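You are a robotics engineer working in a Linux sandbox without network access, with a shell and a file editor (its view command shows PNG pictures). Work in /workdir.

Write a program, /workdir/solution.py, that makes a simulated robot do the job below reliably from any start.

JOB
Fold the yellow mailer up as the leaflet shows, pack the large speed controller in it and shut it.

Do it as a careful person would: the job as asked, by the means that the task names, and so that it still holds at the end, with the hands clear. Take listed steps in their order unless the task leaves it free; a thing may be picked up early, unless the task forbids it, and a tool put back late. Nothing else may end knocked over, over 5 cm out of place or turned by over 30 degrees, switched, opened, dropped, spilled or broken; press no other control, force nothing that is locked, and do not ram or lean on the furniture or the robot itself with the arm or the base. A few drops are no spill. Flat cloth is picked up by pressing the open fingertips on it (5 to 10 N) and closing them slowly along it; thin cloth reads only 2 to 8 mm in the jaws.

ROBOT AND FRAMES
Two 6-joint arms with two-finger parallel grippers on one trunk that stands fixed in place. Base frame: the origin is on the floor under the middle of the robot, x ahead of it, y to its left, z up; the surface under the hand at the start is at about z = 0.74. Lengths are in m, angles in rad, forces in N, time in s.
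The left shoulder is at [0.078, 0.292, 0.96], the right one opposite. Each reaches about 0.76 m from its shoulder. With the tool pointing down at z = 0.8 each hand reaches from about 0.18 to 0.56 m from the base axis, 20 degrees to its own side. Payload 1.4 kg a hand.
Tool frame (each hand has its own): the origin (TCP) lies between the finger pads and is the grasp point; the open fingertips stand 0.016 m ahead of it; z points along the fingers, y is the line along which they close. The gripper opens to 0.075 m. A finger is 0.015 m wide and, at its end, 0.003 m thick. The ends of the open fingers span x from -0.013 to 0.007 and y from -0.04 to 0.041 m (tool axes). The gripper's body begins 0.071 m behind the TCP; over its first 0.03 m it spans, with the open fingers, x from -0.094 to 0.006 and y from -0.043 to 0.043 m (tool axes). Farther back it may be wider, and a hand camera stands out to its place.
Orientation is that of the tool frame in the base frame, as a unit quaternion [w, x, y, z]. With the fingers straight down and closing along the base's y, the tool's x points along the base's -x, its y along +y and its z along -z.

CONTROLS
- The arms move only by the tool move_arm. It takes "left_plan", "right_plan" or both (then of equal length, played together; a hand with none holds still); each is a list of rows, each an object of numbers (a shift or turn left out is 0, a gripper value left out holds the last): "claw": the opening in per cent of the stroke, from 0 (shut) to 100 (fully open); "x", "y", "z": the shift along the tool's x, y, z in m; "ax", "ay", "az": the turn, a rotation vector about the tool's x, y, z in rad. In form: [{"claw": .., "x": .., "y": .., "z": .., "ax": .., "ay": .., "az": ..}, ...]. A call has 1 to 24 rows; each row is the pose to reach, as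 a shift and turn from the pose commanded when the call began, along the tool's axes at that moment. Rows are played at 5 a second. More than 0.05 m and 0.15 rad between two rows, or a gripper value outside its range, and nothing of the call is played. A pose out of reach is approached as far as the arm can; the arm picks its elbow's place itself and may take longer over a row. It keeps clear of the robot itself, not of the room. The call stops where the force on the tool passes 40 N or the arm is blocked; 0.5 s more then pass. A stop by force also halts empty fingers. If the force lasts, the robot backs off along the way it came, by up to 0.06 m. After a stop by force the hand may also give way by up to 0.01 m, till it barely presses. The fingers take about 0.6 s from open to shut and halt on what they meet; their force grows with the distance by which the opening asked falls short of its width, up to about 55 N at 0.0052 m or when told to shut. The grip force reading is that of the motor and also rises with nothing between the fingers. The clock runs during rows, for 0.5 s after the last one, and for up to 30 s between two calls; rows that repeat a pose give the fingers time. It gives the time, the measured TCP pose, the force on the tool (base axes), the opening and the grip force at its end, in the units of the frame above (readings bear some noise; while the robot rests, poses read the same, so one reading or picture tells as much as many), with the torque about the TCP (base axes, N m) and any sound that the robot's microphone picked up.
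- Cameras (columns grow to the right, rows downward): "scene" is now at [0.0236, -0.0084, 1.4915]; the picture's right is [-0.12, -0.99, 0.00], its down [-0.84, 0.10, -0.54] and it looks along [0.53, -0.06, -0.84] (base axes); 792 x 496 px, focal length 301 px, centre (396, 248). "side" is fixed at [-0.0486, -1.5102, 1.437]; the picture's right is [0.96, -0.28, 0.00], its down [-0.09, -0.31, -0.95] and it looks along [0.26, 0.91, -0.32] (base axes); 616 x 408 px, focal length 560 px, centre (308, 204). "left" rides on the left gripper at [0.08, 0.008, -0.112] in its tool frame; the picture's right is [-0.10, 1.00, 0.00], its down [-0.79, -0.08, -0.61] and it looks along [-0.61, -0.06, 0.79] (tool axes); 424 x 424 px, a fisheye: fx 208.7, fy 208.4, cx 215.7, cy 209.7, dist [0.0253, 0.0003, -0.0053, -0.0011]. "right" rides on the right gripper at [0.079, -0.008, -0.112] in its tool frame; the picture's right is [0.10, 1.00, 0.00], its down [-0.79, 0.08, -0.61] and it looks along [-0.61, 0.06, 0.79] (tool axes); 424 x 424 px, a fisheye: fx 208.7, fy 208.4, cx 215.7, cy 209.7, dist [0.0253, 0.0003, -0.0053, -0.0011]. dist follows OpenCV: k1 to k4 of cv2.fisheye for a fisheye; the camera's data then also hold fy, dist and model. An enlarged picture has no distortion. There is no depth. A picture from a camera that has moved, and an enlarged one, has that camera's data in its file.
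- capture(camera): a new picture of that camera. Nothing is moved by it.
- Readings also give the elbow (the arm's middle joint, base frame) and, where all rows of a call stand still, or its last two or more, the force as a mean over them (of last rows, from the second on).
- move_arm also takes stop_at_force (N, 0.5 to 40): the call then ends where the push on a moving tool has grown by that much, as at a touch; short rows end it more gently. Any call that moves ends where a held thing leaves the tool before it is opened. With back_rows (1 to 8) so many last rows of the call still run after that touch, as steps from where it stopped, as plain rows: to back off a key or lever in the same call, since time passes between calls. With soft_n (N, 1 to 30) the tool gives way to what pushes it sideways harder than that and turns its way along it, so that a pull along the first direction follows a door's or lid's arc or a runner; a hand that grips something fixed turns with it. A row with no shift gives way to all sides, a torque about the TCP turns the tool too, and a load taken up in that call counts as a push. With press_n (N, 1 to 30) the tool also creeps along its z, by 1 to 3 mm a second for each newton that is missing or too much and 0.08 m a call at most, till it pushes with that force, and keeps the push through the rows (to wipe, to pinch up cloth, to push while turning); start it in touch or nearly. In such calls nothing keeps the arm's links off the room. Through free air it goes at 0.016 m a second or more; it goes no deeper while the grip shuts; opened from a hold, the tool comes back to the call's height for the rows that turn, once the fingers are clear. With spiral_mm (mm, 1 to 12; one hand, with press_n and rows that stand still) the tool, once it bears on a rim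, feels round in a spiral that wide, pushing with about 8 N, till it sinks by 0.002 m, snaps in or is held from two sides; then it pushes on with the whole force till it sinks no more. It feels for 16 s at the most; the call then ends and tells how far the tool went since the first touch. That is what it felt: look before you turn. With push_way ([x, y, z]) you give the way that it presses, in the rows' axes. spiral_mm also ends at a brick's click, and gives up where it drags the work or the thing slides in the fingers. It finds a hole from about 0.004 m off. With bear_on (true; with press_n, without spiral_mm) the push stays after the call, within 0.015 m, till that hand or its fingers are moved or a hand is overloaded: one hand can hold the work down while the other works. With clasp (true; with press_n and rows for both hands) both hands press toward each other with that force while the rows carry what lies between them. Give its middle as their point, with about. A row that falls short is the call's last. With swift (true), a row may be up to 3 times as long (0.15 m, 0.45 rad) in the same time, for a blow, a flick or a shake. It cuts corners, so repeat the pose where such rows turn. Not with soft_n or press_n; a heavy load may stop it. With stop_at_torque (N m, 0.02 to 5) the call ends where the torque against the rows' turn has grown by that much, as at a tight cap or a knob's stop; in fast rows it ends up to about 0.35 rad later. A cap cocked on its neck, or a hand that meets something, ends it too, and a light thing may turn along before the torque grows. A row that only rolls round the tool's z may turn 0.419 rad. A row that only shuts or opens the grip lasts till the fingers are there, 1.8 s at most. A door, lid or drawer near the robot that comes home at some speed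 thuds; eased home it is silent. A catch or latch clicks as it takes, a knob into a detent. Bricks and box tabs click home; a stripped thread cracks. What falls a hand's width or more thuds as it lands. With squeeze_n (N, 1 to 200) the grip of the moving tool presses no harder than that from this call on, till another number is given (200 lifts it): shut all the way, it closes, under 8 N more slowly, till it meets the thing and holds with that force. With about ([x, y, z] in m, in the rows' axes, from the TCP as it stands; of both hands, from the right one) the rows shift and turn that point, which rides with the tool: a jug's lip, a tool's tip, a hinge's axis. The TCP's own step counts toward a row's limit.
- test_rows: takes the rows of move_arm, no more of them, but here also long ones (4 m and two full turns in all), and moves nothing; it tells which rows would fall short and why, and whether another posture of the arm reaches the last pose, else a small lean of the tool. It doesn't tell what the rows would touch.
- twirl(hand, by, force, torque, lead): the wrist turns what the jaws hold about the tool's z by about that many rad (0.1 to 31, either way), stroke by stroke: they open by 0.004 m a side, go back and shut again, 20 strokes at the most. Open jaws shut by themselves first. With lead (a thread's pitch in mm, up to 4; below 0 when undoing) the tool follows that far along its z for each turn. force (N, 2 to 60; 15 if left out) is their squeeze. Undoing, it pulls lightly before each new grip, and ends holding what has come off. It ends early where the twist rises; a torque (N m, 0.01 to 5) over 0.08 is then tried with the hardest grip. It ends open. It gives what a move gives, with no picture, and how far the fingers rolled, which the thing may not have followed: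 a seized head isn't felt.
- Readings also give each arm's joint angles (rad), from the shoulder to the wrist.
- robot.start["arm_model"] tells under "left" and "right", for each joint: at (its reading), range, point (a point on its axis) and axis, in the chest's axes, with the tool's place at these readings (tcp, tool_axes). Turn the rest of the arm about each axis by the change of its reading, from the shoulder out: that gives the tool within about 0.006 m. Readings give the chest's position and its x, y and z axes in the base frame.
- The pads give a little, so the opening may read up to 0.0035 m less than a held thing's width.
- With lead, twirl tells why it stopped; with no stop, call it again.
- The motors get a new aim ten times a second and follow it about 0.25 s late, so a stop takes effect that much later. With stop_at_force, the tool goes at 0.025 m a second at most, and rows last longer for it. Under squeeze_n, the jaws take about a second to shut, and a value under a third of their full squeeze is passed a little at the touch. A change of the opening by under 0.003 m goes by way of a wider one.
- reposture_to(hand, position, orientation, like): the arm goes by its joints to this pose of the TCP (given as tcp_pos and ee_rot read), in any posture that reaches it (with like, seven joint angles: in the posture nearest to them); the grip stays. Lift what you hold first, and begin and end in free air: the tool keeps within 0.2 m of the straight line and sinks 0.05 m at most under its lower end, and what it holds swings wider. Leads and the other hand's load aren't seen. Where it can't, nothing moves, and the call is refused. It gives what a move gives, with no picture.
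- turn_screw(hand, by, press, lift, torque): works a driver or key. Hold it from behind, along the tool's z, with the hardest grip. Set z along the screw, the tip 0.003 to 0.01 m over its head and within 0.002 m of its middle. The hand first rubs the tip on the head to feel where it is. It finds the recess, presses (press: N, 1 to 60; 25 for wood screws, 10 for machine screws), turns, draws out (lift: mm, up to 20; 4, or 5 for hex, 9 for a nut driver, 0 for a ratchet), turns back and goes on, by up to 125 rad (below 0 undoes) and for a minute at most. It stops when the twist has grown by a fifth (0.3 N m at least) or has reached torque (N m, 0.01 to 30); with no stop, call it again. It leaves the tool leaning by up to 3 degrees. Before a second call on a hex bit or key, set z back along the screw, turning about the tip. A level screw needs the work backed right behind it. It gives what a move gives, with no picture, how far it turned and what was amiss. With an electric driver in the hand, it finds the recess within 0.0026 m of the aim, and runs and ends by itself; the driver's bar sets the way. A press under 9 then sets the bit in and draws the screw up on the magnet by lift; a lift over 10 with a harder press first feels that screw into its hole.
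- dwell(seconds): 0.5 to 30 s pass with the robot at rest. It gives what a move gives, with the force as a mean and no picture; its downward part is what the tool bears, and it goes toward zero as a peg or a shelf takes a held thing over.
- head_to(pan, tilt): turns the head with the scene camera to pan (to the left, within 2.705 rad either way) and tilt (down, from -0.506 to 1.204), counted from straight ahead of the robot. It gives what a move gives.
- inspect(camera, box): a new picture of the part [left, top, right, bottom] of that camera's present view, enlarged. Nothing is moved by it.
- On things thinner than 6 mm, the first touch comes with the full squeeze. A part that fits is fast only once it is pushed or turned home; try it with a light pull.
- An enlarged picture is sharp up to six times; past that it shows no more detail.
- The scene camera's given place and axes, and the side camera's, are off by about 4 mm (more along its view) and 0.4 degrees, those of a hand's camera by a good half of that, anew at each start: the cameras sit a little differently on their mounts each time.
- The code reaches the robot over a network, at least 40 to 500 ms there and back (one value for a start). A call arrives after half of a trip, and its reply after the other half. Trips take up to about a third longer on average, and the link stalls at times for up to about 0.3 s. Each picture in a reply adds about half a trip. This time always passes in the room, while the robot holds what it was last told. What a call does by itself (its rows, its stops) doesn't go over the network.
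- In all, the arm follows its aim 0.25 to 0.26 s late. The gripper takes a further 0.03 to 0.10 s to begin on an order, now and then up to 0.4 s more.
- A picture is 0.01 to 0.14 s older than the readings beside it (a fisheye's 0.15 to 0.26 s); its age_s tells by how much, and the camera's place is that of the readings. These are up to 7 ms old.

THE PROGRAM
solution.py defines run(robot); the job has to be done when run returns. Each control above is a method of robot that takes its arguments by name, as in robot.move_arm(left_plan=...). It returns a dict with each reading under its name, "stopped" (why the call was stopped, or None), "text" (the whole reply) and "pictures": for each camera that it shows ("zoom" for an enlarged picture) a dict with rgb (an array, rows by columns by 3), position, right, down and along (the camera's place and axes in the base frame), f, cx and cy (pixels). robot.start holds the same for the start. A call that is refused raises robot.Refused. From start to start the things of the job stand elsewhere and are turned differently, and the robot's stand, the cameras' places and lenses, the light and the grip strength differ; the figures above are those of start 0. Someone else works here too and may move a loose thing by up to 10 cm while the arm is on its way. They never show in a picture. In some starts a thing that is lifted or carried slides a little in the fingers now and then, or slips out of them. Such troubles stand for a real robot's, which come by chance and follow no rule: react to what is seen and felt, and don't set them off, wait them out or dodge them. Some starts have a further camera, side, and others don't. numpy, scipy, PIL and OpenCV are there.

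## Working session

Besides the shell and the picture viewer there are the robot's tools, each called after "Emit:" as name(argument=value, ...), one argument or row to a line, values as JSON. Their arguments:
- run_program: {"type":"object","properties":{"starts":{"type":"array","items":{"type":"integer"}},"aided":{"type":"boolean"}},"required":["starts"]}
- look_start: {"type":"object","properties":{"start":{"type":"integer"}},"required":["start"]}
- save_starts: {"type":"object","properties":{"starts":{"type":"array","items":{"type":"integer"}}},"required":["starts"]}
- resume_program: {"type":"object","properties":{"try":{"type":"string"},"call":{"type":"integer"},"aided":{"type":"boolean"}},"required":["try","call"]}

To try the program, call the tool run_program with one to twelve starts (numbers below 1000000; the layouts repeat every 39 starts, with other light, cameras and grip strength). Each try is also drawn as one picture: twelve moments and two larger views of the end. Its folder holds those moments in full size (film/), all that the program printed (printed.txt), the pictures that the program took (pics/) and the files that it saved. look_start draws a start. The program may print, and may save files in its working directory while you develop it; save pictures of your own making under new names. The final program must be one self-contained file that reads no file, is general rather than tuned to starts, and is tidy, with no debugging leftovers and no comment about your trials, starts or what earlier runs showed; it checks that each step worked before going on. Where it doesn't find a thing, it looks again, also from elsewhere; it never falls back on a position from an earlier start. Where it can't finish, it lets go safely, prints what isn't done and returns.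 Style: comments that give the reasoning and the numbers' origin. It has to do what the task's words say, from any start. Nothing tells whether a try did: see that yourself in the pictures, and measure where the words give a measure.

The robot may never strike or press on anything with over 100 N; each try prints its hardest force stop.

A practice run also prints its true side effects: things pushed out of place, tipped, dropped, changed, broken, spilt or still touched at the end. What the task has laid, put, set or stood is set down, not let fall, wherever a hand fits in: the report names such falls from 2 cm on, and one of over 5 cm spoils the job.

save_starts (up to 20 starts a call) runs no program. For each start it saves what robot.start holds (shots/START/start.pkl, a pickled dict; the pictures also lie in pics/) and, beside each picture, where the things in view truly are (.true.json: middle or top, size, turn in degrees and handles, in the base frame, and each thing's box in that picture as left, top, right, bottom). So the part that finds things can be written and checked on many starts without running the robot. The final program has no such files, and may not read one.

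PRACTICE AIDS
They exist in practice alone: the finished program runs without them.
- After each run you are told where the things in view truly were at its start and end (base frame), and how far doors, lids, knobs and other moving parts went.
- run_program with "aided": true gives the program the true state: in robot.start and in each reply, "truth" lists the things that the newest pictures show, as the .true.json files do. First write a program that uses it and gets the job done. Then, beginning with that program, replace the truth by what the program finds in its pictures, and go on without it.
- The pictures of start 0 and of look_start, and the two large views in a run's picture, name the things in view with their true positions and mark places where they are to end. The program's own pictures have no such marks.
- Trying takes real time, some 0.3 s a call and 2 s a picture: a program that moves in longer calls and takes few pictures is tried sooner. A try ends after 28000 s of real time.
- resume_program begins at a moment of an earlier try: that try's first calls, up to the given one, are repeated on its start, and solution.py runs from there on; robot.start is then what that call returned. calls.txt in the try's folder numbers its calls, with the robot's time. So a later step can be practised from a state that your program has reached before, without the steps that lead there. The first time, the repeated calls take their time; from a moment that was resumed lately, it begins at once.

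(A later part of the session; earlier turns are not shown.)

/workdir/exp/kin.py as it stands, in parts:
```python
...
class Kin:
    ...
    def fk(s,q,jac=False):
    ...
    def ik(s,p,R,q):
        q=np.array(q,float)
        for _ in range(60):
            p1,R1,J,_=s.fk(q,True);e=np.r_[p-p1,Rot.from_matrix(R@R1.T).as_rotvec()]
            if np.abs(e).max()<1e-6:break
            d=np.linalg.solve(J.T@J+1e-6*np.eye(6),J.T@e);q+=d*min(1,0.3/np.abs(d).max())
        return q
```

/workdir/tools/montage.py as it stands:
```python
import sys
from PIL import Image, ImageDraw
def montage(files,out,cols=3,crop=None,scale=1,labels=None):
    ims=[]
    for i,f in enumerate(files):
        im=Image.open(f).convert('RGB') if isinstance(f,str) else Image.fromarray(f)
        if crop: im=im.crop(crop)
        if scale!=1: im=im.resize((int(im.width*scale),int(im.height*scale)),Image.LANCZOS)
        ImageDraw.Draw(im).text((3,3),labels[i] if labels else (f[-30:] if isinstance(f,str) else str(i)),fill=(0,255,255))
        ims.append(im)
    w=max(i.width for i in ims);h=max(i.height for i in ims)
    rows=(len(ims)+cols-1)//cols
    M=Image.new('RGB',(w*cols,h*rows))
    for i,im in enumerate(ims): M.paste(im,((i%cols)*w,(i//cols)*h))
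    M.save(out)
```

Emit:
run_program(
  starts=[15,28,32],
  aided=true,
)

```text
start 15: the program ran to its end; ended at 217 s after 148 calls; force stops 0; side effects: none; picture: runs/006_start15/film.png
truly, at the start (base frame, m): yellow mailer middle [0.321, 0.086, 0.741], turned -85.0 degrees; large speed controller middle [0.522, -0.055, 0.758], turned 83.0 degrees; yellow mailer inside top [0.325, 0.086, 0.743], turned -85.0 degrees; blue plug middle [0.372, -0.531, 0.746], turned -180.0 degrees; orange plug middle [0.317, -0.531, 0.746], turned -180.0 degrees; blue lead middle [0.375, -0.415, 0.743]; orange lead middle [0.32, -0.415, 0.743]; red plug middle [0.262, -0.529, 0.746], turned -180.0 degrees; red lead middle [0.265, -0.415, 0.743]; yellow mailer left inner wall middle [0.306, 0.254, 0.741], turned to -0.0 degrees (shut 90.0, open 0.0); yellow mailer left wall top middle [0.308, 0.225, 0.741], turned to -0.0 degrees (shut 90.0, open 0.0); yellow mailer left outer wall middle [0.311, 0.195, 0.741], turned to -0.0 degrees (shut 90.0, open 0.0); yellow mailer left back ear middle [0.388, 0.195, 0.741], turned to 0.0 degrees (shut 90.0, open 0.0); blue plug middle [0.372, -0.298, 0.746], turned 0.0 degrees; orange plug middle [0.317, -0.298, 0.746], turned 0.0 degrees; yellow mailer left front ear middle [0.235, 0.181, 0.741], turned to -0.0 degrees (shut 90.0, open 0.0)
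truly, at the end (base frame, m): yellow mailer middle [0.321, 0.086, 0.741], turned -85.0 degrees; large speed controller middle [0.522, -0.055, 0.758], turned 83.0 degrees; yellow mailer inside top [0.325, 0.086, 0.743], turned -85.0 degrees; red lead middle [0.265, -0.415, 0.743]; orange lead middle [0.32, -0.415, 0.743]; red plug middle [0.262, -0.301, 0.746], turned 0.0 degrees; blue lead middle [0.375, -0.415, 0.743]; orange plug middle [0.317, -0.298, 0.746], turned 0.0 degrees; red plug middle [0.262, -0.529, 0.746], turned -180.0 degrees; orange plug middle [0.317, -0.531, 0.746], turned -180.0 degrees; blue plug middle [0.372, -0.298, 0.746], turned 0.0 degrees; blue plug middle [0.372, -0.531, 0.746], turned -180.0 degrees; yellow mailer left inner wall middle [0.306, 0.254, 0.741], turned to -0.0 degrees (shut 90.0, open 0.0); yellow mailer left wall top middle [0.308, 0.225, 0.741], turned to -0.0 degrees (shut 90.0, open 0.0); yellow mailer left outer wall middle [0.311, 0.195, 0.741], turned to -0.0 degrees (shut 90.0, open 0.0); yellow mailer left front ear middle [0.235, 0.181, 0.741], turned to -0.0 degrees (shut 90.0, open 0.0)
truly, parts that move: yellow mailer left inner wall turns from 90 (shut) to 0 (open) degrees: -0 at the start, -0 to -0 on the way, -0 at the end; yellow mailer left wall top turns from 90 (shut) to 0 (open) degrees: -0 at the start, -0 to -0 on the way, -0 at the end; yellow mailer left outer wall turns from 90 (shut) to 0 (open) degrees: -0 at the start, -0 to -0 on the way, -0 at the end; yellow mailer left back ear turns from 90 (shut) to 0 (open) degrees: 0 at the start, 0 to 0 on the way, 0 at the end; yellow mailer left front ear turns from 90 (shut) to 0 (open) degrees: -0 at the start, -0 to -0 on the way, -0 at the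 end; yellow mailer left lid wing turns from 90 (shut) to 0 (open) degrees: 0 at the start, 0 to 0 on the way, 0 at the end; yellow mailer back wall turns from 90 (shut) to 0 (open) degrees: -0 at the start, -0 to -0 on the way, -0 at the end; yellow mailer lid turns from 90 (shut) to 0 (open) degrees: -0 at the start, -0 to -0 on the way, -0 at the end
34.2 err [-5.5 -4.8 -7.1] rot [-1.04  1.47  1.68] F [2.0, 2.3, -1.0] None [] 1.2
r t 136.9 err [-1.4  7.   1.6] rot [ 2.   -0.08 -0.53] F [-1.8, -2.4, -0.2] None [] 1.6
r t 141.7 err [ 3.   1.7 -9.1] rot [-0.9  -0.28 -1.34] F [1.9, 1.9, -2.3] None [] 2.4
r t 144.6 err [-1.1  3.4  4.2] rot [1.7  0.58 1.03] F [-2.5, -4.8, 0.9] None [] 1.5
r t 148.0 err [-1.7 -4.1 -9.8] rot [-2.7   0.43  1.25] F [3.0, 4.7, -0.6] None [] 1.7
r t 150.2 err [-6.9 -6.6  0.8] rot [-1.89  0.89 -1.11] F [-3.8, -2.0, 1.6] None [] 1.3
r t 153.7 err [-0.9  2.6  8.6] rot [2.02 0.1  1.23] F [-3.4, -6.1, -0.5] None [] 1.9
r t 157.9 err [-2.6 -2.4 -9.1] rot [-2.01  0.63 -1.18] F [2.2, 5.2, -0.5] None [] 2.5
r t 160.6 err [ 1.3  0.2 16.7] rot [-0.57 -1.71  0.2 ] F [-0.2, -0.2, 1.5] None [] 1.4
r t 162.6 err [-1.1  1.5  5.2] rot [ 1.6 -0.4  1.4] F [-2.2, -5.1, -0.5] None [] 1.2
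r t 165.2 err [ -3.2  -3.1 -11.1] rot [-2.59  1.01  0.37] F [2.7, 1.3, -2.0] None [] 1.1
r t 167.5 err [-1.6  0.6  4.4] rot [ 1.64 -0.9   1.45] F [-2.2, -2.6, 0.2] None [] 1.4
r t 171.5 err [-5.9 -3.1 -2.7] rot [-0.21  2.24 -0.95] F [1.7, 0.8, -0.3] None [] 2.6
r t 174.0 err [-3.3  1.6  3.9] rot [ 2.32  0.75 -0.61] F [-1.3, -3.3, 0.1] None [] 1.5
r t 176.8 err [ 1.2 -3.4  4.2] rot [-0.59 -1.3  -1.18] F [-4.4, -1.9, 0.0] None [] 1.3
r t 181.6 err [ -1.2  -1.2 -10. ] rot [-0.1   0.34  1.58] F [1.8, 0.7, -2.0] None [] 2.0
r t 183.8 err [-7.5 -5.7 -1.6] rot [-1.58  1.93 -1.53] F [-2.6, -1.4, 0.0] None [] 0.9
r t 186.9 err [ 3.1 11.  12.1] rot [ 3.92 -0.86 -0.67] F [-0.6, -1.7, 0.5] None [] 1.5
r t 190.3 err [ -2.4  -2.6 -16.3] rot [-2.05  0.54  1.5 ] F [3.3, 3.2, -1.2] None [] 1.4
r t 192.7 err [ -3.6  -3.2 -13.6] rot [-2.97  1.58 -0.54] F [3.9, 4.2, 0.5] None [] 1.2
r t 196.1 err [-4.6  4.7  5.7] rot [ 0.61  1.88 -0.19] F [2.7, 3.0, 0.3] None [] 2.8
r t 198.2 err [-1.6  4.   7.1] rot [2.23 0.   1.45] F [-3.1, -5.4, -1.3] None [] 1.2
r t 201.0 err [9.  0.3 1.9] rot [-0.09 -2.66  0.84] F [2.2, 1.1, 0.5] None [] 1.3
r t 203.1 err [-5.4 -3.5 -7.3] rot [-0.95  2.07  1.37] F [4.3, 2.8, -1.5] None [] 1.2
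r t 205.3 err [ 3.7 -0.5  6.4] rot [-0.59 -1.73 -1.42] F [-6.2, -1.8, 0.2] None [] 1.2
r t 207.5 err [-7.5 -0.2 -4.9] rot [-0.31  3.51 -0.12] F [1.9, 1.3, -0.9] None [] 1.2
r t 209.8 err [1.5 4.5 6.5] rot [ 2.19 -0.68 -1.48] F [-5.6, -3.9, -0.5] None [] 1.5
r t 213.0 err [-3.1 -3.  -8.8] rot [-2.48  1.45 -0.7 ] F [3.4, 1.8, -1.4] None [] 1.8
r t 216.7 err [ 4.   3.1 -5.6] rot [ 1.03 -1.49  1.37] F [-1.6, 1.2, -1.9] None [] 2.3

start 28: the program ran to its end; ended at 197 s after 148 calls; force stops 2, the hardest at 40 N; side effects: none; picture: runs/006_start28/film.png
truly, at the start (base frame, m): yellow mailer middle [0.406, 0.127, 0.741], turned -70.0 degrees; large speed controller middle [0.524, -0.156, 0.758], turned 98.0 degrees; yellow mailer inside top [0.41, 0.128, 0.743], turned -70.0 degrees; blue plug middle [0.372, -0.531, 0.746], turned -180.0 degrees; orange plug middle [0.317, -0.531, 0.746], turned -180.0 degrees; blue lead middle [0.375, -0.415, 0.743]; orange lead middle [0.32, -0.415, 0.743]; red plug middle [0.262, -0.529, 0.746], turned -180.0 degrees; red lead middle [0.265, -0.415, 0.743]; yellow mailer left front ear middle [0.299, 0.197, 0.741], turned to -0.0 degrees (shut 90.0, open 0.0); yellow mailer left outer wall middle [0.369, 0.23, 0.741], turned to -0.0 degrees (shut 90.0, open 0.0); yellow mailer front wall middle [0.333, 0.1, 0.741], turned to 0.0 degrees (shut 90.0, open 0.0); blue plug middle [0.372, -0.298, 0.746], turned 0.0 degrees; yellow mailer left wall top middle [0.359, 0.258, 0.741], turned to -0.0 degrees (shut 90.0, open 0.0); orange plug middle [0.317, -0.298, 0.746], turned 0.0 degrees; yellow mailer left inner wall middle [0.349, 0.285, 0.741], turned to -0.0 degrees (shut 90.0, open 0.0)
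truly, at the end (base frame, m): yellow mailer middle [0.424, 0.153, 0.742], turned -65.0 degrees; large speed controller middle [0.524, -0.156, 0.758], turned 98.0 degrees; yellow mailer inside top [0.428, 0.155, 0.743], turned -65.0 degrees; yellow mailer left inner wall middle [0.353, 0.306, 0.742], turned to 0.0 degrees (shut 90.0, open 0.0); yellow mailer left wall top middle [0.365, 0.28, 0.742], turned to 0.0 degrees (shut 90.0, open 0.0); yellow mailer left outer wall middle [0.378, 0.253, 0.742], turned to 0.2 degrees (shut 90.0, open 0.0); yellow mailer right front ear middle [0.397, 0.028, 0.742], turned to 0.1 degrees (shut 90.0, open 0.0); yellow mailer left front ear middle [0.312, 0.214, 0.742], turned to 0.1 degrees (shut 90.0, open 0.0); yellow mailer right inner wall middle [0.495, 0.0, 0.742], turned to 0.3 degrees (shut 90.0, open 0.0); yellow mailer left back ear middle [0.451, 0.278, 0.742], turned to 0.0 degrees (shut 90.0, open 0.0); yellow mailer right wall top middle [0.482, 0.026, 0.742], turned to 0.9 degrees (shut 90.0, open 0.0); yellow mailer right outer wall middle [0.47, 0.053, 0.742], turned to 0.1 degrees (shut 90.0, open 0.0); yellow mailer front wall middle [0.353, 0.12, 0.742], turned to 0.1 degrees (shut 90.0, open 0.0); blue plug middle [0.372, -0.298, 0.746], turned 0.0 degrees; orange plug middle [0.317, -0.298, 0.746], turned 0.0 degrees; yellow mailer left lid wing middle [0.527, 0.301, 0.742], turned to 0.1 degrees (shut 90.0, open 0.0)
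truly, parts that move: yellow mailer left front ear turns from 90 (shut) to 0 (open) degrees: -0 at the start, -0 to 0.1 on the way, 0.1 at the end; yellow mailer left outer wall turns from 90 (shut) to 0 (open) degrees: -0 at the start, -0 to 0.2 on the way, 0.2 at the end; yellow mailer front wall turns from 90 (shut) to 0 (open) degrees: 0 at the start, -0.2 to 0.2 on the way, 0.1 at the end; yellow mailer left wall top turns from 90 (shut) to 0 (open) degrees: -0 at the start, -0 to -0 on the way, 0 at the end; yellow mailer left inner wall turns from 90 (shut) to 0 (open) degrees: -0 at the start, -0 to -0 on the way, 0 at the end; yellow mailer left back ear turns from 90 (shut) to 0 (open) degrees: 0 at the start, 0 to 0 on the way, 0 at the end; yellow mailer left lid wing turns from 90 (shut) to 0 (open) degrees: 0 at the start, 0 to 0.1 on the way, 0.1 at the end; yellow mailer back wall turns from 90 (shut) to 0 (open) degrees: -0 at the start, -0 to -0 on the way, -0 at the end
64.81 -29.97  41.13] F [0.7, 1.2, -2.3] None [] 1.4
r t 126.4 err [  15.4 -132.   -12.8] rot [-61.96 -30.42  40.71] F [2.2, 1.7, 0.3] None [] 1.2
r t 130.1 err [  11.7 -140.9  -28.3] rot [-63.02 -30.01  38.92] F [1.3, 2.4, -0.5] None [] 1.9
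r t 132.4 err [   1.3 -135.1  -34.8] rot [-58.31 -30.63  34.78] F [0.0, 0.0, 1.6] None [] 1.2
r t 134.6 err [22.4 -2.1 66.3] rot [-59.35 -40.54  31.75] F [-4.5, -5.2, -1.6] None [] 1.1
r t 139.1 err [   7.3 -136.8  -33.6] rot [-62.56 -29.16  40.48] F [3.3, 3.7, -1.4] None [] 2.3
r t 141.0 err [  1.4 -75.   20.2] rot [-62.58 -32.7   35.07] F [-4.6, -4.6, -0.5] None [] 1.1
r t 143.5 err [ -22.9 -149.4  -85.1] rot [-60.45 -31.58  37.74] F [-3.5, -5.7, 0.1] None [] 1.5
r t 146.6 err [-26.8 -73.6 -32.9] rot [-63.91 -29.69  37.67] F [3.8, 7.0, -2.4] None [] 2.0
r t 149.1 err [  20.4 -162.7  -37.4] rot [-61.51 -30.29  40.15] F [2.7, 4.8, -2.1] None [] 1.4
r t 151.0 err [ 37.2 -97.1  53.2] rot [-63.36 -30.03  36.86] F [2.8, 5.0, -0.6] None [] 1.0
r t 154.1 err [ 30.3 -67.3  67.5] rot [-60.12 -32.31  34.82] F [-5.3, -6.3, -0.2] None [] 1.5
r t 156.1 err [  22.  -192.1  -35.7] rot [-65.74 -32.63  35.61] F [-3.6, -0.3, 17.6] None [] 1.2
r t 160.4 err [  -3.  -103.7  -18.2] rot [-62.7  -33.08  37.77] F [-5.2, -6.1, -1.0] None [] 2.7
r t 162.3 err [   6.2 -177.1  -39.6] rot [-62.64 -27.92  40.63] F [-1.5, 3.4, 6.2] None [] 1.0
r t 165.3 err [   4.  -140.3  -31.9] rot [-59.93 -31.48  36.  ] F [-2.1, -5.9, 1.7] None [] 1.5
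r t 167.8 err [  9.8 -80.8  29. ] rot [-62.81 -33.12  37.73] F [-5.5, -6.5, -0.4] None [] 1.2
r t 171.7 err [ -9.4 -36.6  22.8] rot [-63.53 -29.7   37.41] F [2.0, 3.7, -1.5] None [] 1.9
r t 175.0 err [ 25.  -94.5  42.8] rot [-60.73 -32.57  38.58] F [-2.8, -3.4, -0.9] None [] 1.6
r t 178.0 err [-22.4  15.8  59.8] rot [-57.46 -37.51  14.16] F [-2.7, -3.1, -0.5] None [] 1.9
r t 181.7 err [  -6.4 -159.5  -74. ] rot [-70.72 -35.24  19.82] F [-6.8, -3.7, 23.5] None [] 2.3
r t 183.8 err [ -23.8 -103.1  -76.5] rot [-60.52 -30.08  21.33] F [1.1, 2.1, -2.1] None [] 1.6
r t 187.3 err [-13.4 -96.1 -22.7] rot [-59.45 -34.22  18.62] F [-2.6, -5.7, 0.5] None [] 1.9
r t 189.3 err [   5.6 -128.9  -19.2] rot [-60.31 -34.25  18.58] F [-2.4, -5.7, 1.4] None [] 1.1
r t 192.4 err [-21.4 -96.  -57.4] rot [-59.84 -31.25  21.33] F [0.0, 0.0, 1.6] None [] 2.5
r t 195.1 err [-55.9   7.2   0.6] rot [-63.05 -31.02  22.02] F [-0.6, -1.5, -1.6] None [] 2.6
r t 197.4 err [ 96.6 325.8  42.7] rot [-47.2  -42.59  19.53] F [2.3, 5.0, 0.7] None [] 1.5

start 32: the program ran to its end; ended at 194 s after 148 calls; force stops 1, the hardest at 40 N; side effects: none; picture: runs/006_start32/film.png
truly, at the start (base frame, m): yellow mailer middle [0.429, 0.141, 0.741], turned -111.0 degrees; large speed controller middle [0.545, -0.133, 0.758], turned -125.0 degrees; yellow mailer inside top [0.433, 0.14, 0.743], turned -111.0 degrees; orange lead middle [0.37, -0.465, 0.743]; red lead middle [0.315, -0.465, 0.743]; blue lead middle [0.425, -0.465, 0.743]; orange plug middle [0.367, -0.581, 0.746], turned 180.0 degrees; yellow mailer front wall middle [0.357, 0.169, 0.741], turned to 0.0 degrees (shut 90.0, open 0.0); red plug middle [0.312, -0.579, 0.746], turned 180.0 degrees; blue plug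 middle [0.422, -0.581, 0.746], turned 180.0 degrees; yellow mailer left front ear middle [0.395, 0.264, 0.741], turned to -0.0 degrees (shut 90.0, open 0.0); orange plug middle [0.367, -0.349, 0.746], turned 0.0 degrees; red plug middle [0.312, -0.351, 0.746], turned 0.0 degrees; blue plug middle [0.422, -0.349, 0.746], turned 0.0 degrees; yellow mailer right front ear middle [0.321, 0.074, 0.741], turned to 0.0 degrees (shut 90.0, open 0.0); yellow mailer left outer wall middle [0.469, 0.244, 0.741], turned to -0.0 degrees (shut 90.0, open 0.0)
truly, at the end (base frame, m): yellow mailer middle [0.426, 0.145, 0.742], turned -114.0 degrees; large speed controller middle [0.516, -0.152, 0.758], turned -122.0 degrees; yellow mailer inside top [0.43, 0.144, 0.743], turned -114.0 degrees; yellow mailer right inner wall middle [0.358, -0.009, 0.742], turned to -0.0 degrees (shut 90.0, open 0.0); yellow mailer right wall top middle [0.369, 0.018, 0.742], turned to -0.0 degrees (shut 90.0, open 0.0); red plug middle [0.312, -0.351, 0.746], turned 0.0 degrees; yellow mailer right front ear middle [0.315, 0.083, 0.742], turned to -0.0 degrees (shut 90.0, open 0.0); yellow mailer right outer wall middle [0.381, 0.045, 0.742], turned to 0.0 degrees (shut 90.0, open 0.0); orange plug middle [0.367, -0.349, 0.746], turned 0.0 degrees; yellow mailer left front ear middle [0.398, 0.27, 0.742], turned to 0.0 degrees (shut 90.0, open 0.0); yellow mailer right back ear middle [0.455, 0.021, 0.742], turned to 0.0 degrees (shut 90.0, open 0.0); blue plug middle [0.422, -0.349, 0.746], turned 0.0 degrees; yellow mailer left inner wall middle [0.495, 0.3, 0.742], turned to -0.0 degrees (shut 90.0, open 0.0); yellow mailer left wall top middle [0.483, 0.273, 0.742], turned to -0.0 degrees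 (shut 90.0, open 0.0); yellow mailer front wall middle [0.355, 0.177, 0.742], turned to -0.0 degrees (shut 90.0, open 0.0); yellow mailer left outer wall middle [0.471, 0.246, 0.742], turned to 0.0 degrees (shut 90.0, open 0.0)
truly, parts that move: yellow mailer front wall turns from 90 (shut) to 0 (open) degrees: 0 at the start, 0 to 0 on the way, -0 at the end; yellow mailer left front ear turns from 90 (shut) to 0 (open) degrees: -0 at the start, -0 to -0 on the way, 0 at the end; yellow mailer right front ear turns from 90 (shut) to 0 (open) degrees: 0 at the start, 0 to 0 on the way, -0 at the end; yellow mailer left outer wall turns from 90 (shut) to 0 (open) degrees: -0 at the start, -0 to -0 on the way, 0 at the end; yellow mailer left inner wall turns from 90 (shut) to 0 (open) degrees: -0 at the start, -0 to -0 on the way, -0 at the end; yellow mailer left wall top turns from 90 (shut) to 0 (open) degrees: -0 at the start, -0 to -0 on the way, -0 at the end; yellow mailer left back ear turns from 90 (shut) to 0 (open) degrees: 0 at the start, 0 to 0 on the way, 0 at the end; yellow mailer left lid wing turns from 90 (shut) to 0 (open) degrees: 0 at the start, 0 to 0 on the way, 0 at the end
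 6.49  52.63 -41.87] F [-3.6, -1.7, 0.5] None [] 0.7
r t 135.2 err [ 1.2 29.7 69.4] rot [ 9.75 16.71 -5.16] F [-0.5, -1.4, -0.3] None [] 0.9
r t 137.2 err [-22.1  32.7  31.7] rot [ 7.63 21.02 -5.97] F [5.0, 2.6, -0.6] None [] 1.1
r t 140.1 err [-16.6  35.3  42.1] rot [  8.44  18.05 -10.49] F [-2.5, -0.4, 0.3] None [] 1.7
r t 141.5 err [ 17.8 -45.2  58.2] rot [17.88 38.04 -9.37] F [0.2, 0.4, 0.0] None [] 0.8
r t 145.9 err [ 24.5 -40.9  29.6] rot [ 7.49 42.83  0.73] F [11.3, 3.5, 1.8] None [] 3.7
r t 149.9 err [ 19.3 -55.1 -63. ] rot [-0.23 65.26 -6.61] F [9.1, 1.7, -1.7] None [] 2.9
r t 153.3 err [ 20.4 -32.5 -15.3] rot [12.01 43.89 -3.61] F [12.1, 0.8, 1.6] None [] 2.3
r t 155.3 err [ 39.6 -74.2 -15.1] rot [ 3.47 48.33 -4.1 ] F [9.1, 2.0, 0.0] None [] 1.3
r t 157.5 err [ 37.1 -51.6 -20.5] rot [ 13.3   47.51 -12.5 ] F [7.3, 2.5, -1.1] None [] 1.4
r t 160.5 err [ -1.8 -55.8  -3. ] rot [ 13.88  41.11 -33.32] F [-2.3, -0.4, -1.9] None [] 1.8
r t 162.5 err [ -8.8 -54.8  16.3] rot [ 11.36  43.19 -33.33] F [12.5, 1.9, 2.7] None [] 1.2
r t 165.1 err [ -3.2 -53.5  13.7] rot [ 10.54  45.6  -28.21] F [10.2, 2.6, 0.5] None [] 1.6
r t 166.9 err [  0.1 -68.  -31.1] rot [ -0.29  56.87 -21.57] F [13.4, 0.2, 2.3] None [] 1.5
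r t 168.7 err [ 14.  -45.6 -15.8] rot [ -4.87  60.95 -28.68] F [8.9, 2.2, -0.3] None [] 1.0
r t 171.1 err [-46.5 -53.8  -3.3] rot [ 20.76  41.89 -36.74] F [0.4, 0.4, -2.0] None [] 1.4
r t 173.5 err [ 61.2 -87.8  19.1] rot [ 10.33  44.69 -34.08] F [6.7, 3.2, 1.7] None [] 1.5
r t 177.6 err [23.  13.1  0.7] rot [17.97 31.98 -4.59] F [3.0, -1.4, 2.5] stopped in row 17 (right hand): the force on the tool passed its limit at 40 N (the readings are from after the stop); the commanded pose is now the measured one [] 2.0
r t 178.6 err [ 46.8 -97.2 -48.4] rot [ -2.97 127.2  -74.21] F [3.8, -4.9, 3.3] None [] 0.5
r t 180.7 err [-52.1 -88.   -9.7] rot [ -6.16 105.02 -53.11] F [4.2, -0.4, -2.1] None [] 1.3
r t 182.4 err [-45.8   2.   15.8] rot [ 11.87 102.11 -95.49] F [-0.6, 0.0, 1.3] None [] 1.3
r t 183.4 err [-18.5 -38.2  23. ] rot [  18.08  103.95 -119.22] F [-5.3, 0.5, 3.7] None [] 0.6
r t 186.0 err [  27.7 -111.9  -49.9] rot [  12.27  106.66 -122.77] F [3.6, 0.1, -2.6] None [] 1.4
r t 187.6 err [-15.2 -86.8 -19.5] rot [ 49.16  33.26 -50.48] F [-1.0, -0.3, -1.1] None [] 0.8
r t 191.0 err [   2.6 -128.8  -29.8] rot [ 49.09  36.68 -51.33] F [1.8, 0.8, -1.9] None [] 2.1
r t 193.8 err [ -60.   263.2 -154.1] rot [ 54.26   5.1  -38.96] F [0.9, 1.2, -2.5] None [] 1.9
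```

```bash
cd /workdir; ls -l --time-style=full-iso runs/*/data.pkl runs/*/solution.py
```

```text
-rw-r--r-- 1 agent agent      578 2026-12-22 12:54:17.089800692 +0000 runs/003_start0/solution.py
-rw-r--r-- 1 agent agent     1252 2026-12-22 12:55:35.636313460 +0000 runs/004_start15/solution.py
-rw-r--r-- 1 agent agent     3680 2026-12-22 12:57:16.327824598 +0000 runs/005_start15/solution.py
-rw-r--r-- 1 agent agent 42134462 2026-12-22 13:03:23.968875543 +0000 runs/006_start15/data.pkl
-rw-r--r-- 1 agent agent     4809 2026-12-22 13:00:13.288259211 +0000 runs/006_start15/solution.py
-rw-r--r-- 1 agent agent 42131311 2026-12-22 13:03:17.208875296 +0000 runs/006_start28/data.pkl
-rw-r--r-- 1 agent agent     4809 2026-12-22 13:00:13.525130077 +0000 runs/006_start28/solution.py
-rw-r--r-- 1 agent agent 42133594 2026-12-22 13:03:09.048874998 +0000 runs/006_start32/data.pkl
-rw-r--r-- 1 agent agent     4809 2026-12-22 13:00:06.841573625 +0000 runs/006_start32/solution.py
```

```bash
cd /workdir; for s in 28 32; do grep -n -B2 -A1 -m2 -v "None" runs/006_start$s/printed.txt | cut -c1-330; echo; done; awk '{print NR": "$0}' runs/006_start32/printed.txt | sed -n 38,50p | cut -c1-120
```

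```text
43-r t 109.3 err [-0.3  4.8 11.2] rot [ 0.95 -0.68 -0.49] F [-7.9, -4.2, 0.3] None [] 2.7
44-r t 112.0 err [ 2.2  6.9 10. ] rot [ 3.27 -0.76 -0.15] F [-5.3, -6.5, 1.4] None [] 1.3
45:r t 113.5 err [ 42.2 -48.1 -63.7] rot [-42.73 -10.68  44.72] F [2.8, 4.5, 0.2] stopped in row 4 (right hand): the force on the tool passed its limit at 40 N (the readings are from after the stop); the commanded pose is now the measured one [] 1.2
46:r t 114.9 err [-23.6 -98.5 -48.6] rot [-63.8  -31.52  40.05] F [-1.9, -0.2, 4.1] stopped in row 2 (right hand): the force on the tool passed its limit at 40 N (the readings are from after the stop); the commanded pose is now the measured one [] 1.3
47-r t 117.7 err [ -8.3 -93.9 -32.9] rot [-63.02 -28.67  40.57] F [0.7, 4.3, -2.6] None [] 1.9

66-r t 171.1 err [-46.5 -53.8  -3.3] rot [ 20.76  41.89 -36.74] F [0.4, 0.4, -2.0] None [] 1.4
67-r t 173.5 err [ 61.2 -87.8  19.1] rot [ 10.33  44.69 -34.08] F [6.7, 3.2, 1.7] None [] 1.5
68:r t 177.6 err [23.  13.1  0.7] rot [17.97 31.98 -4.59] F [3.0, -1.4, 2.5] stopped in row 17 (right hand): the force on the tool passed its limit at 40 N (the readings are from after the stop); the commanded pose is now the measured one [] 2.0
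69-r t 178.6 err [ 46.8 -97.2 -48.4] rot [ -2.97 127.2  -74.21] F [3.8, -4.9, 3.3] None [] 0.5

38: l t 96.3 err [3.3 3.7 3.6] rot [ 0.54 -0.9   1.4 ] F [-4.7, 0.2, 1.0] None [] 0.8
39: l t 99.5 err [ 5.4 -4.6 -9.4] rot [-1.72 -0.11  1.49] F [0.1, -1.1, -2.0] None [] 1.8
40: r t 103.9 err [-6.4 -5.3  3.3] rot [-0.37  0.9   0.86] F [-4.7, -3.1, 1.9] None [] 2.9
41: r t 106.9 err [ 0.7  3.2 10.6] rot [ 2.15 -0.45 -0.71] F [-5.8, -6.1, -0.9] None [] 2.3
42: r t 109.3 err [3.2 2.9 7.7] rot [ 2.   -0.4  -0.81] F [-1.9, -2.1, -1.1] None [] 1.7
43: r t 112.9 err [ -4.9  -3.5 -20.1] rot [-2.35  1.52  0.36] F [4.4, 3.4, -1.9] None [] 2.2
44: r t 115.2 err [ 2.2 -0.7 10.5] rot [ 1.33 -1.28  0.85] F [-4.9, -3.9, 0.3] None [] 1.1
45: r t 119.0 err [-0.9 -1.5 -4.3] rot [-0.18  1.7  -0.91] F [3.7, 3.2, 0.3] None [] 2.2
46: r t 121.4 err [ 0.3  0.9 10.9] rot [ 1.84  0.38 -0.6 ] F [-0.9, -2.2, 0.6] None [] 1.4
47: r t 123.8 err [ 4.9 -2.2  5.5] rot [-0.57 -1.44 -1.25] F [-7.2, -3.3, -0.7] None [] 1.7
48: r t 128.3 err [  1.   -1.2 -16.6] rot [-0.12  0.61  1.05] F [3.5, 3.3, -0.2] None [] 2.2
49: r t 130.3 err [-3.8 -3.9  4.3] rot [-0.95  0.85 -1.28] F [-4.6, -2.4, 1.4] None [] 1.1
50: r t 132.7 err [ 9.1  1.8 16.4] rot [ 1.83 -3.46  0.03] F [-2.4, -2.9, -0.1] None [] 1.3
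```

```bash
cd /workdir; awk '{print NR": "$0}' runs/006_start32/printed.txt | sed -n 51,54p | cut -c1-120; python3 - <<'E'
import pickle,numpy as np
np.set_printoptions(precision=2,suppress=True,linewidth=220)
s,d=pickle.load(open('runs/006_start32/data.pkl','rb'))
for x in d[45:50]: print(x['qc'],x['r']['right_joint angles'],x['r']['right_tcp_pos'])
s,d=pickle.load(open('runs/006_start28/data.pkl','rb'))
for x in d[39:43]: print(x['qc'],x['r']['right_joint angles'],x['r']['right_tcp_pos'],x['r']['right_ee_rot'])
import sys;sys.path.insert(0,'tools')
from montage import *
ims=[x['r']['pictures'][x['h']]['rgb'] for x in d[38:42]]
s,d=pickle.load(open('runs/006_start15/data.pkl','rb'))
ims+=[x['r']['pictures'][x['h']]['rgb'] for x in d[1:72:9]]
montage(ims,'view/a.png',4,scale=.8)
E
```

```text
51: r t 133.7 err [-105.9   38.4   49.9] rot [  6.49  52.63 -41.87] F [-3.6, -1.7, 0.5] None [] 0.7
52: r t 135.2 err [ 1.2 29.7 69.4] rot [ 9.75 16.71 -5.16] F [-0.5, -1.4, -0.3] None [] 0.9
53: r t 137.2 err [-22.1  32.7  31.7] rot [ 7.63 21.02 -5.97] F [5.0, 2.6, -0.6] None [] 1.1
54: r t 140.1 err [-16.6  35.3  42.1] rot [  8.44  18.05 -10.49] F [-2.5, -0.4, 0.3] None [] 1.7Traceback (most recent call last):
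  File "<stdin>", line 4, in <module>
KeyError: 'right_joint angles'
```

View /workdir/view/a.png

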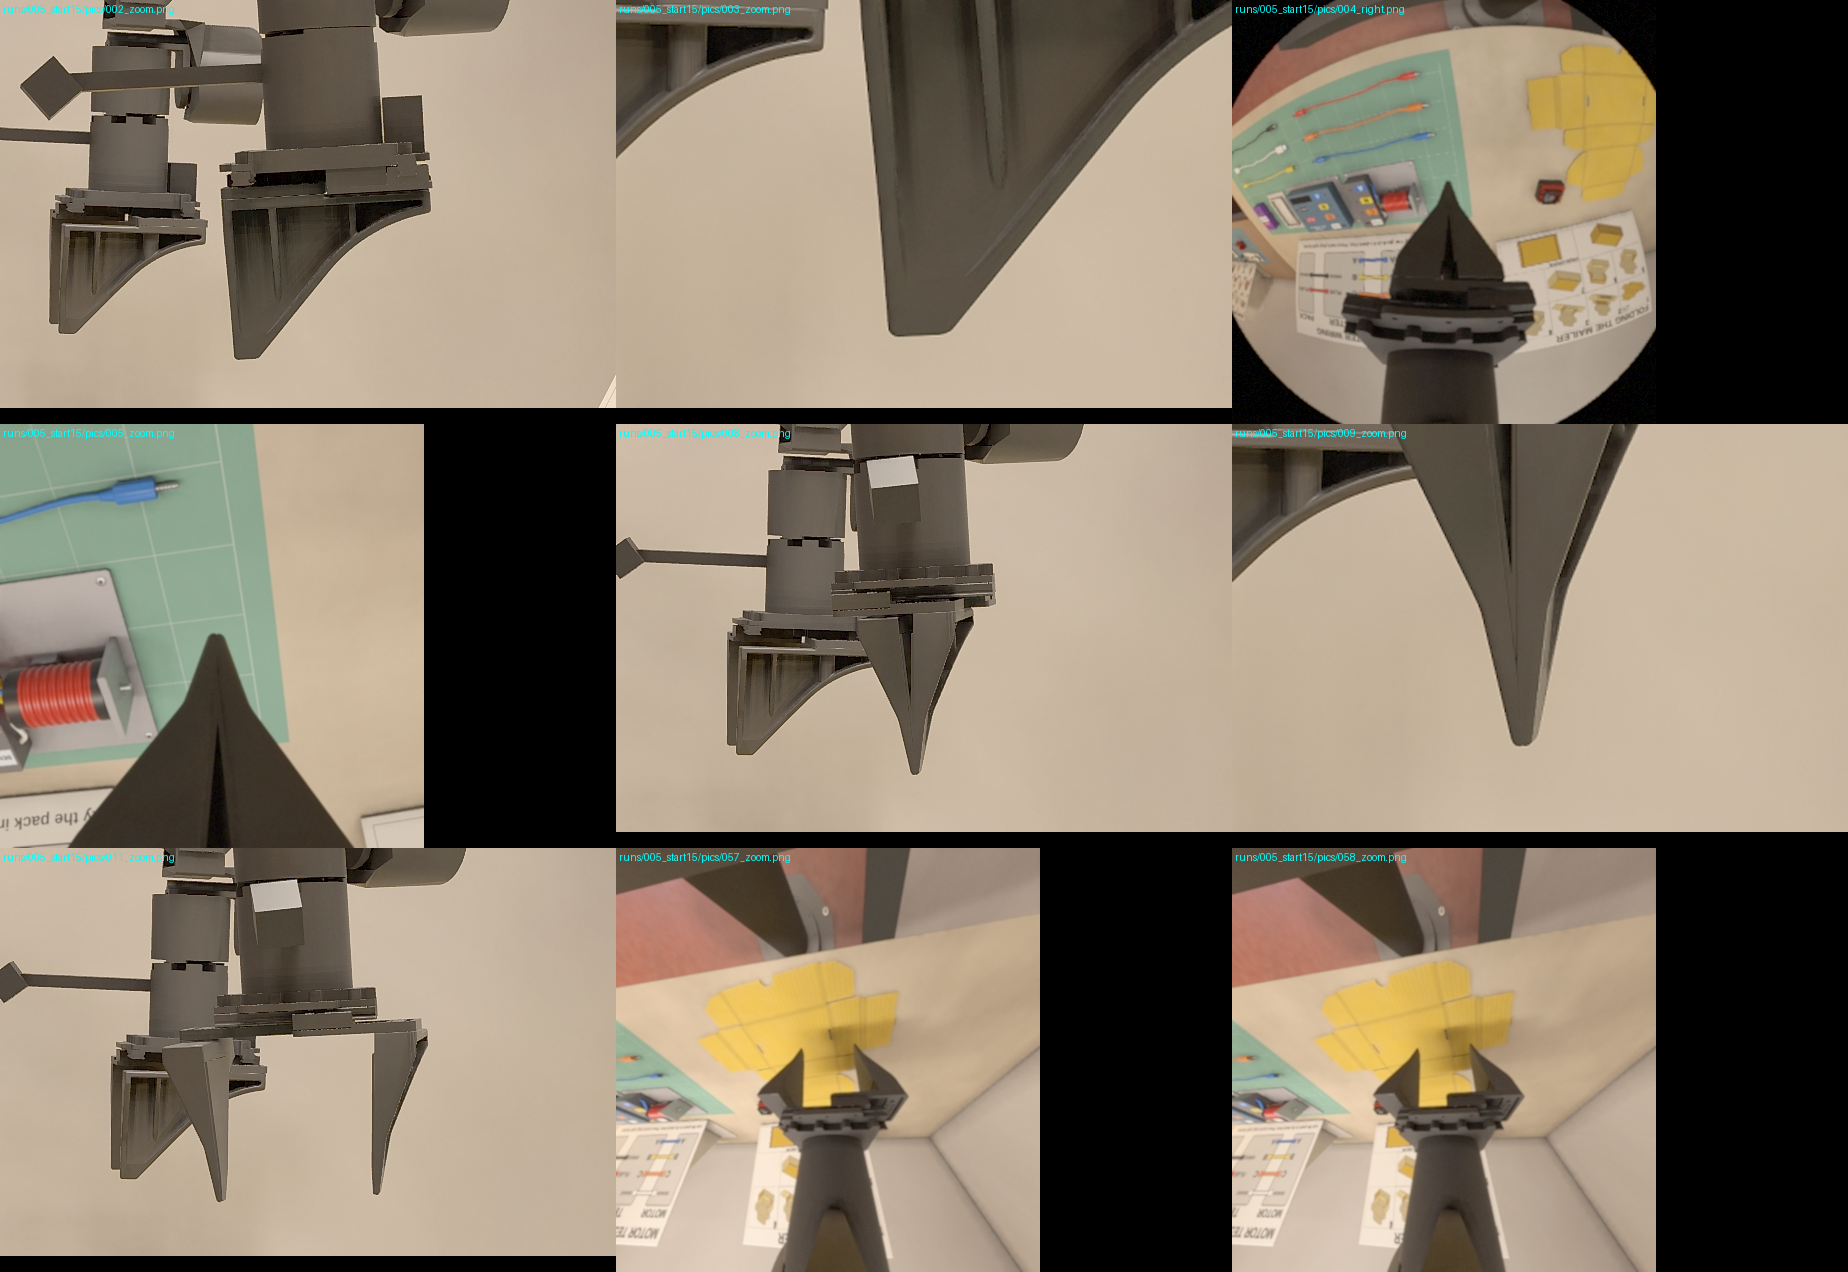

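```bash
cd /workdir; cat > tools/load6.py <<'E'
import pickle,numpy as np,sys
sys.path.insert(0,'exp')
from kin import *
def load(n):
    s,d=pickle.load(open(f'runs/006_start{n}/data.pkl','rb'));K={h:Kin(s,h) for h in('left','right')};M={}
    for h,k in K.items():
        c=s['pictures'][h];Rc=Rot.from_matrix(np.c_[c['right'],c['down'],c['along']]).as_matrix()
        M[h]=(k.R0.T@(c['position']-k.p0),k.R0.T@Rc)
    for x in d:
        h=x['h'];c=x['pic']=x['r']['pictures'][h];Rc=Rot.from_matrix(np.c_[c['right'],c['down'],c['along']]).as_matrix()
        R=Rc@M[h][1].T;p=c['position']-R@M[h][0];x['p']=p;x['R']=R;x['q']=K[h].ik(p,R,x['qc'])
    return s,d,K,M
E
python3 - <<'E'
import sys;sys.path.insert(0,'tools')
from load6 import *
np.set_printoptions(precision=2,suppress=True,linewidth=220)
s,d,K,M=load(32);print(d[0]['r'].keys(),M['left'][0]*1000,M['right'][0]*1000)
for x in d[45:49]: print(x['qc'],x['q'],x['p'])
s,d,K,M=load(28);print(M['left'][0]*1000)
for x in d[39:43]: print(x['qc'],x['q'],x['p'])
for n,sl in((15,slice(0,36)),(15,slice(36,72)),(28,slice(0,36)),(32,slice(0,36))):
    s,d,K,M=load(n);d=d[sl]
    Q=np.array([x['q'] for x in d]);Qc=np.array([x['qc'] for x in d]);E=(Qc-Q)*1000
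    k=K[d[0]['h']];V=[]
    for a,b in zip(Qc[:-1],Qc[1:]):
        pa,Ra=k.fk(a);pb,Rb,J,_=k.fk(b,True);V.append(np.linalg.solve(J,np.r_[pb-pa,Rot.from_matrix(Rb@Ra.T).as_rotvec()]))
    V=np.array(V);E=E[1:]
    print(n,d[0]['h'],' | '.join('%5.1f±%3.1f %5.1f±%3.1f'%(E[V[:,j]>.1,j].mean(),E[V[:,j]>.1,j].std(),E[V[:,j]<-.1,j].mean(),E[V[:,j]<-.1,j].std()) for j in range(6)))
from montage import *
s,d,K,M=load(28)
ims=[x['pic']['rgb'] for x in d[39:43]]
s,d,K,M=load(15)
ims+=[x['pic']['rgb'] for x in d[1:72:9]]
montage(ims,'view/a.png',4,scale=.7)
E
```

```text
dict_keys(['stopped', 'text', 'taken', 'truth', 'pictures']) [  80.22    7.9  -112.04] [  79.68   -8.38 -112.43]
[0.52 0.93 1.36 0.15 0.99 0.62] [0.52 0.89 1.39 0.17 1.01 0.63] [0.49 0.07 0.83]
[0.68 1.33 0.32 1.23 1.02 1.11] [0.68 1.28 0.36 1.19 1.03 1.1 ] [0.42 0.15 0.89]
[0.64 1.31 0.41 0.84 1.32 0.07] [0.68 1.3  0.34 1.21 1.03 1.1 ] [0.42 0.14 0.88]
[0.72 1.04 1.02 0.75 1.32 0.98] [0.68 1.32 0.3  1.25 1.03 1.13] [0.42 0.14 0.88]
[  79.66    7.4  -111.76]
[ 0.58  1.14  0.82  0.85  0.97 -1.06] [ 0.59  1.11  0.85  0.83  0.96 -1.05] [0.5  0.07 0.81]
[ 0.86  1.35  0.46  1.11  2.02 -1.06] [ 0.85  1.3   0.51  1.06  1.99 -1.05] [0.51 0.06 0.82]
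[ 0.76  0.91  1.08  0.78  1.46 -0.07] [ 0.85  1.37  0.53  1.19  1.96 -0.88] [0.47 0.02 0.77]
[ 0.62  1.26  0.59  0.72  0.95 -0.09] [ 0.85  1.65 -0.06  1.5   1.97 -0.9 ] [0.47 0.02 0.78]
15 left   3.8±3.4  -8.4±3.9 |  16.9±16.8 -24.0±6.6 |  16.2±4.4 -21.3±6.4 |  20.8±6.0 -29.6±8.5 |  22.7±2.1 -19.7±2.7 |  19.1±2.5 -17.8±2.2
15 right   3.1±1.9  -4.1±3.3 |  24.6±15.9 -27.7±7.2 |  11.9±6.7 -25.1±11.5 |  26.5±12.9 -26.2±8.9 |  21.8±3.3 -19.4±2.9 |  17.3±2.4 -19.5±3.1
28 left   1.4±3.5  -3.4±2.7 |  27.3±6.5 -28.1±9.4 |  12.6±5.0 -25.3±9.2 |  23.3±6.5 -20.2±7.4 |  20.1±1.6 -20.0±2.4 |  17.1±3.0 -20.0±3.5
32 left   2.1±2.9  -5.3±2.5 |  28.2±6.1 -29.7±5.1 |  11.6±6.4 -22.5±7.2 |  26.0±6.5 -25.7±7.7 |  16.5±2.2 -20.9±2.7 |  18.8±3.2 -18.4±3.1
```

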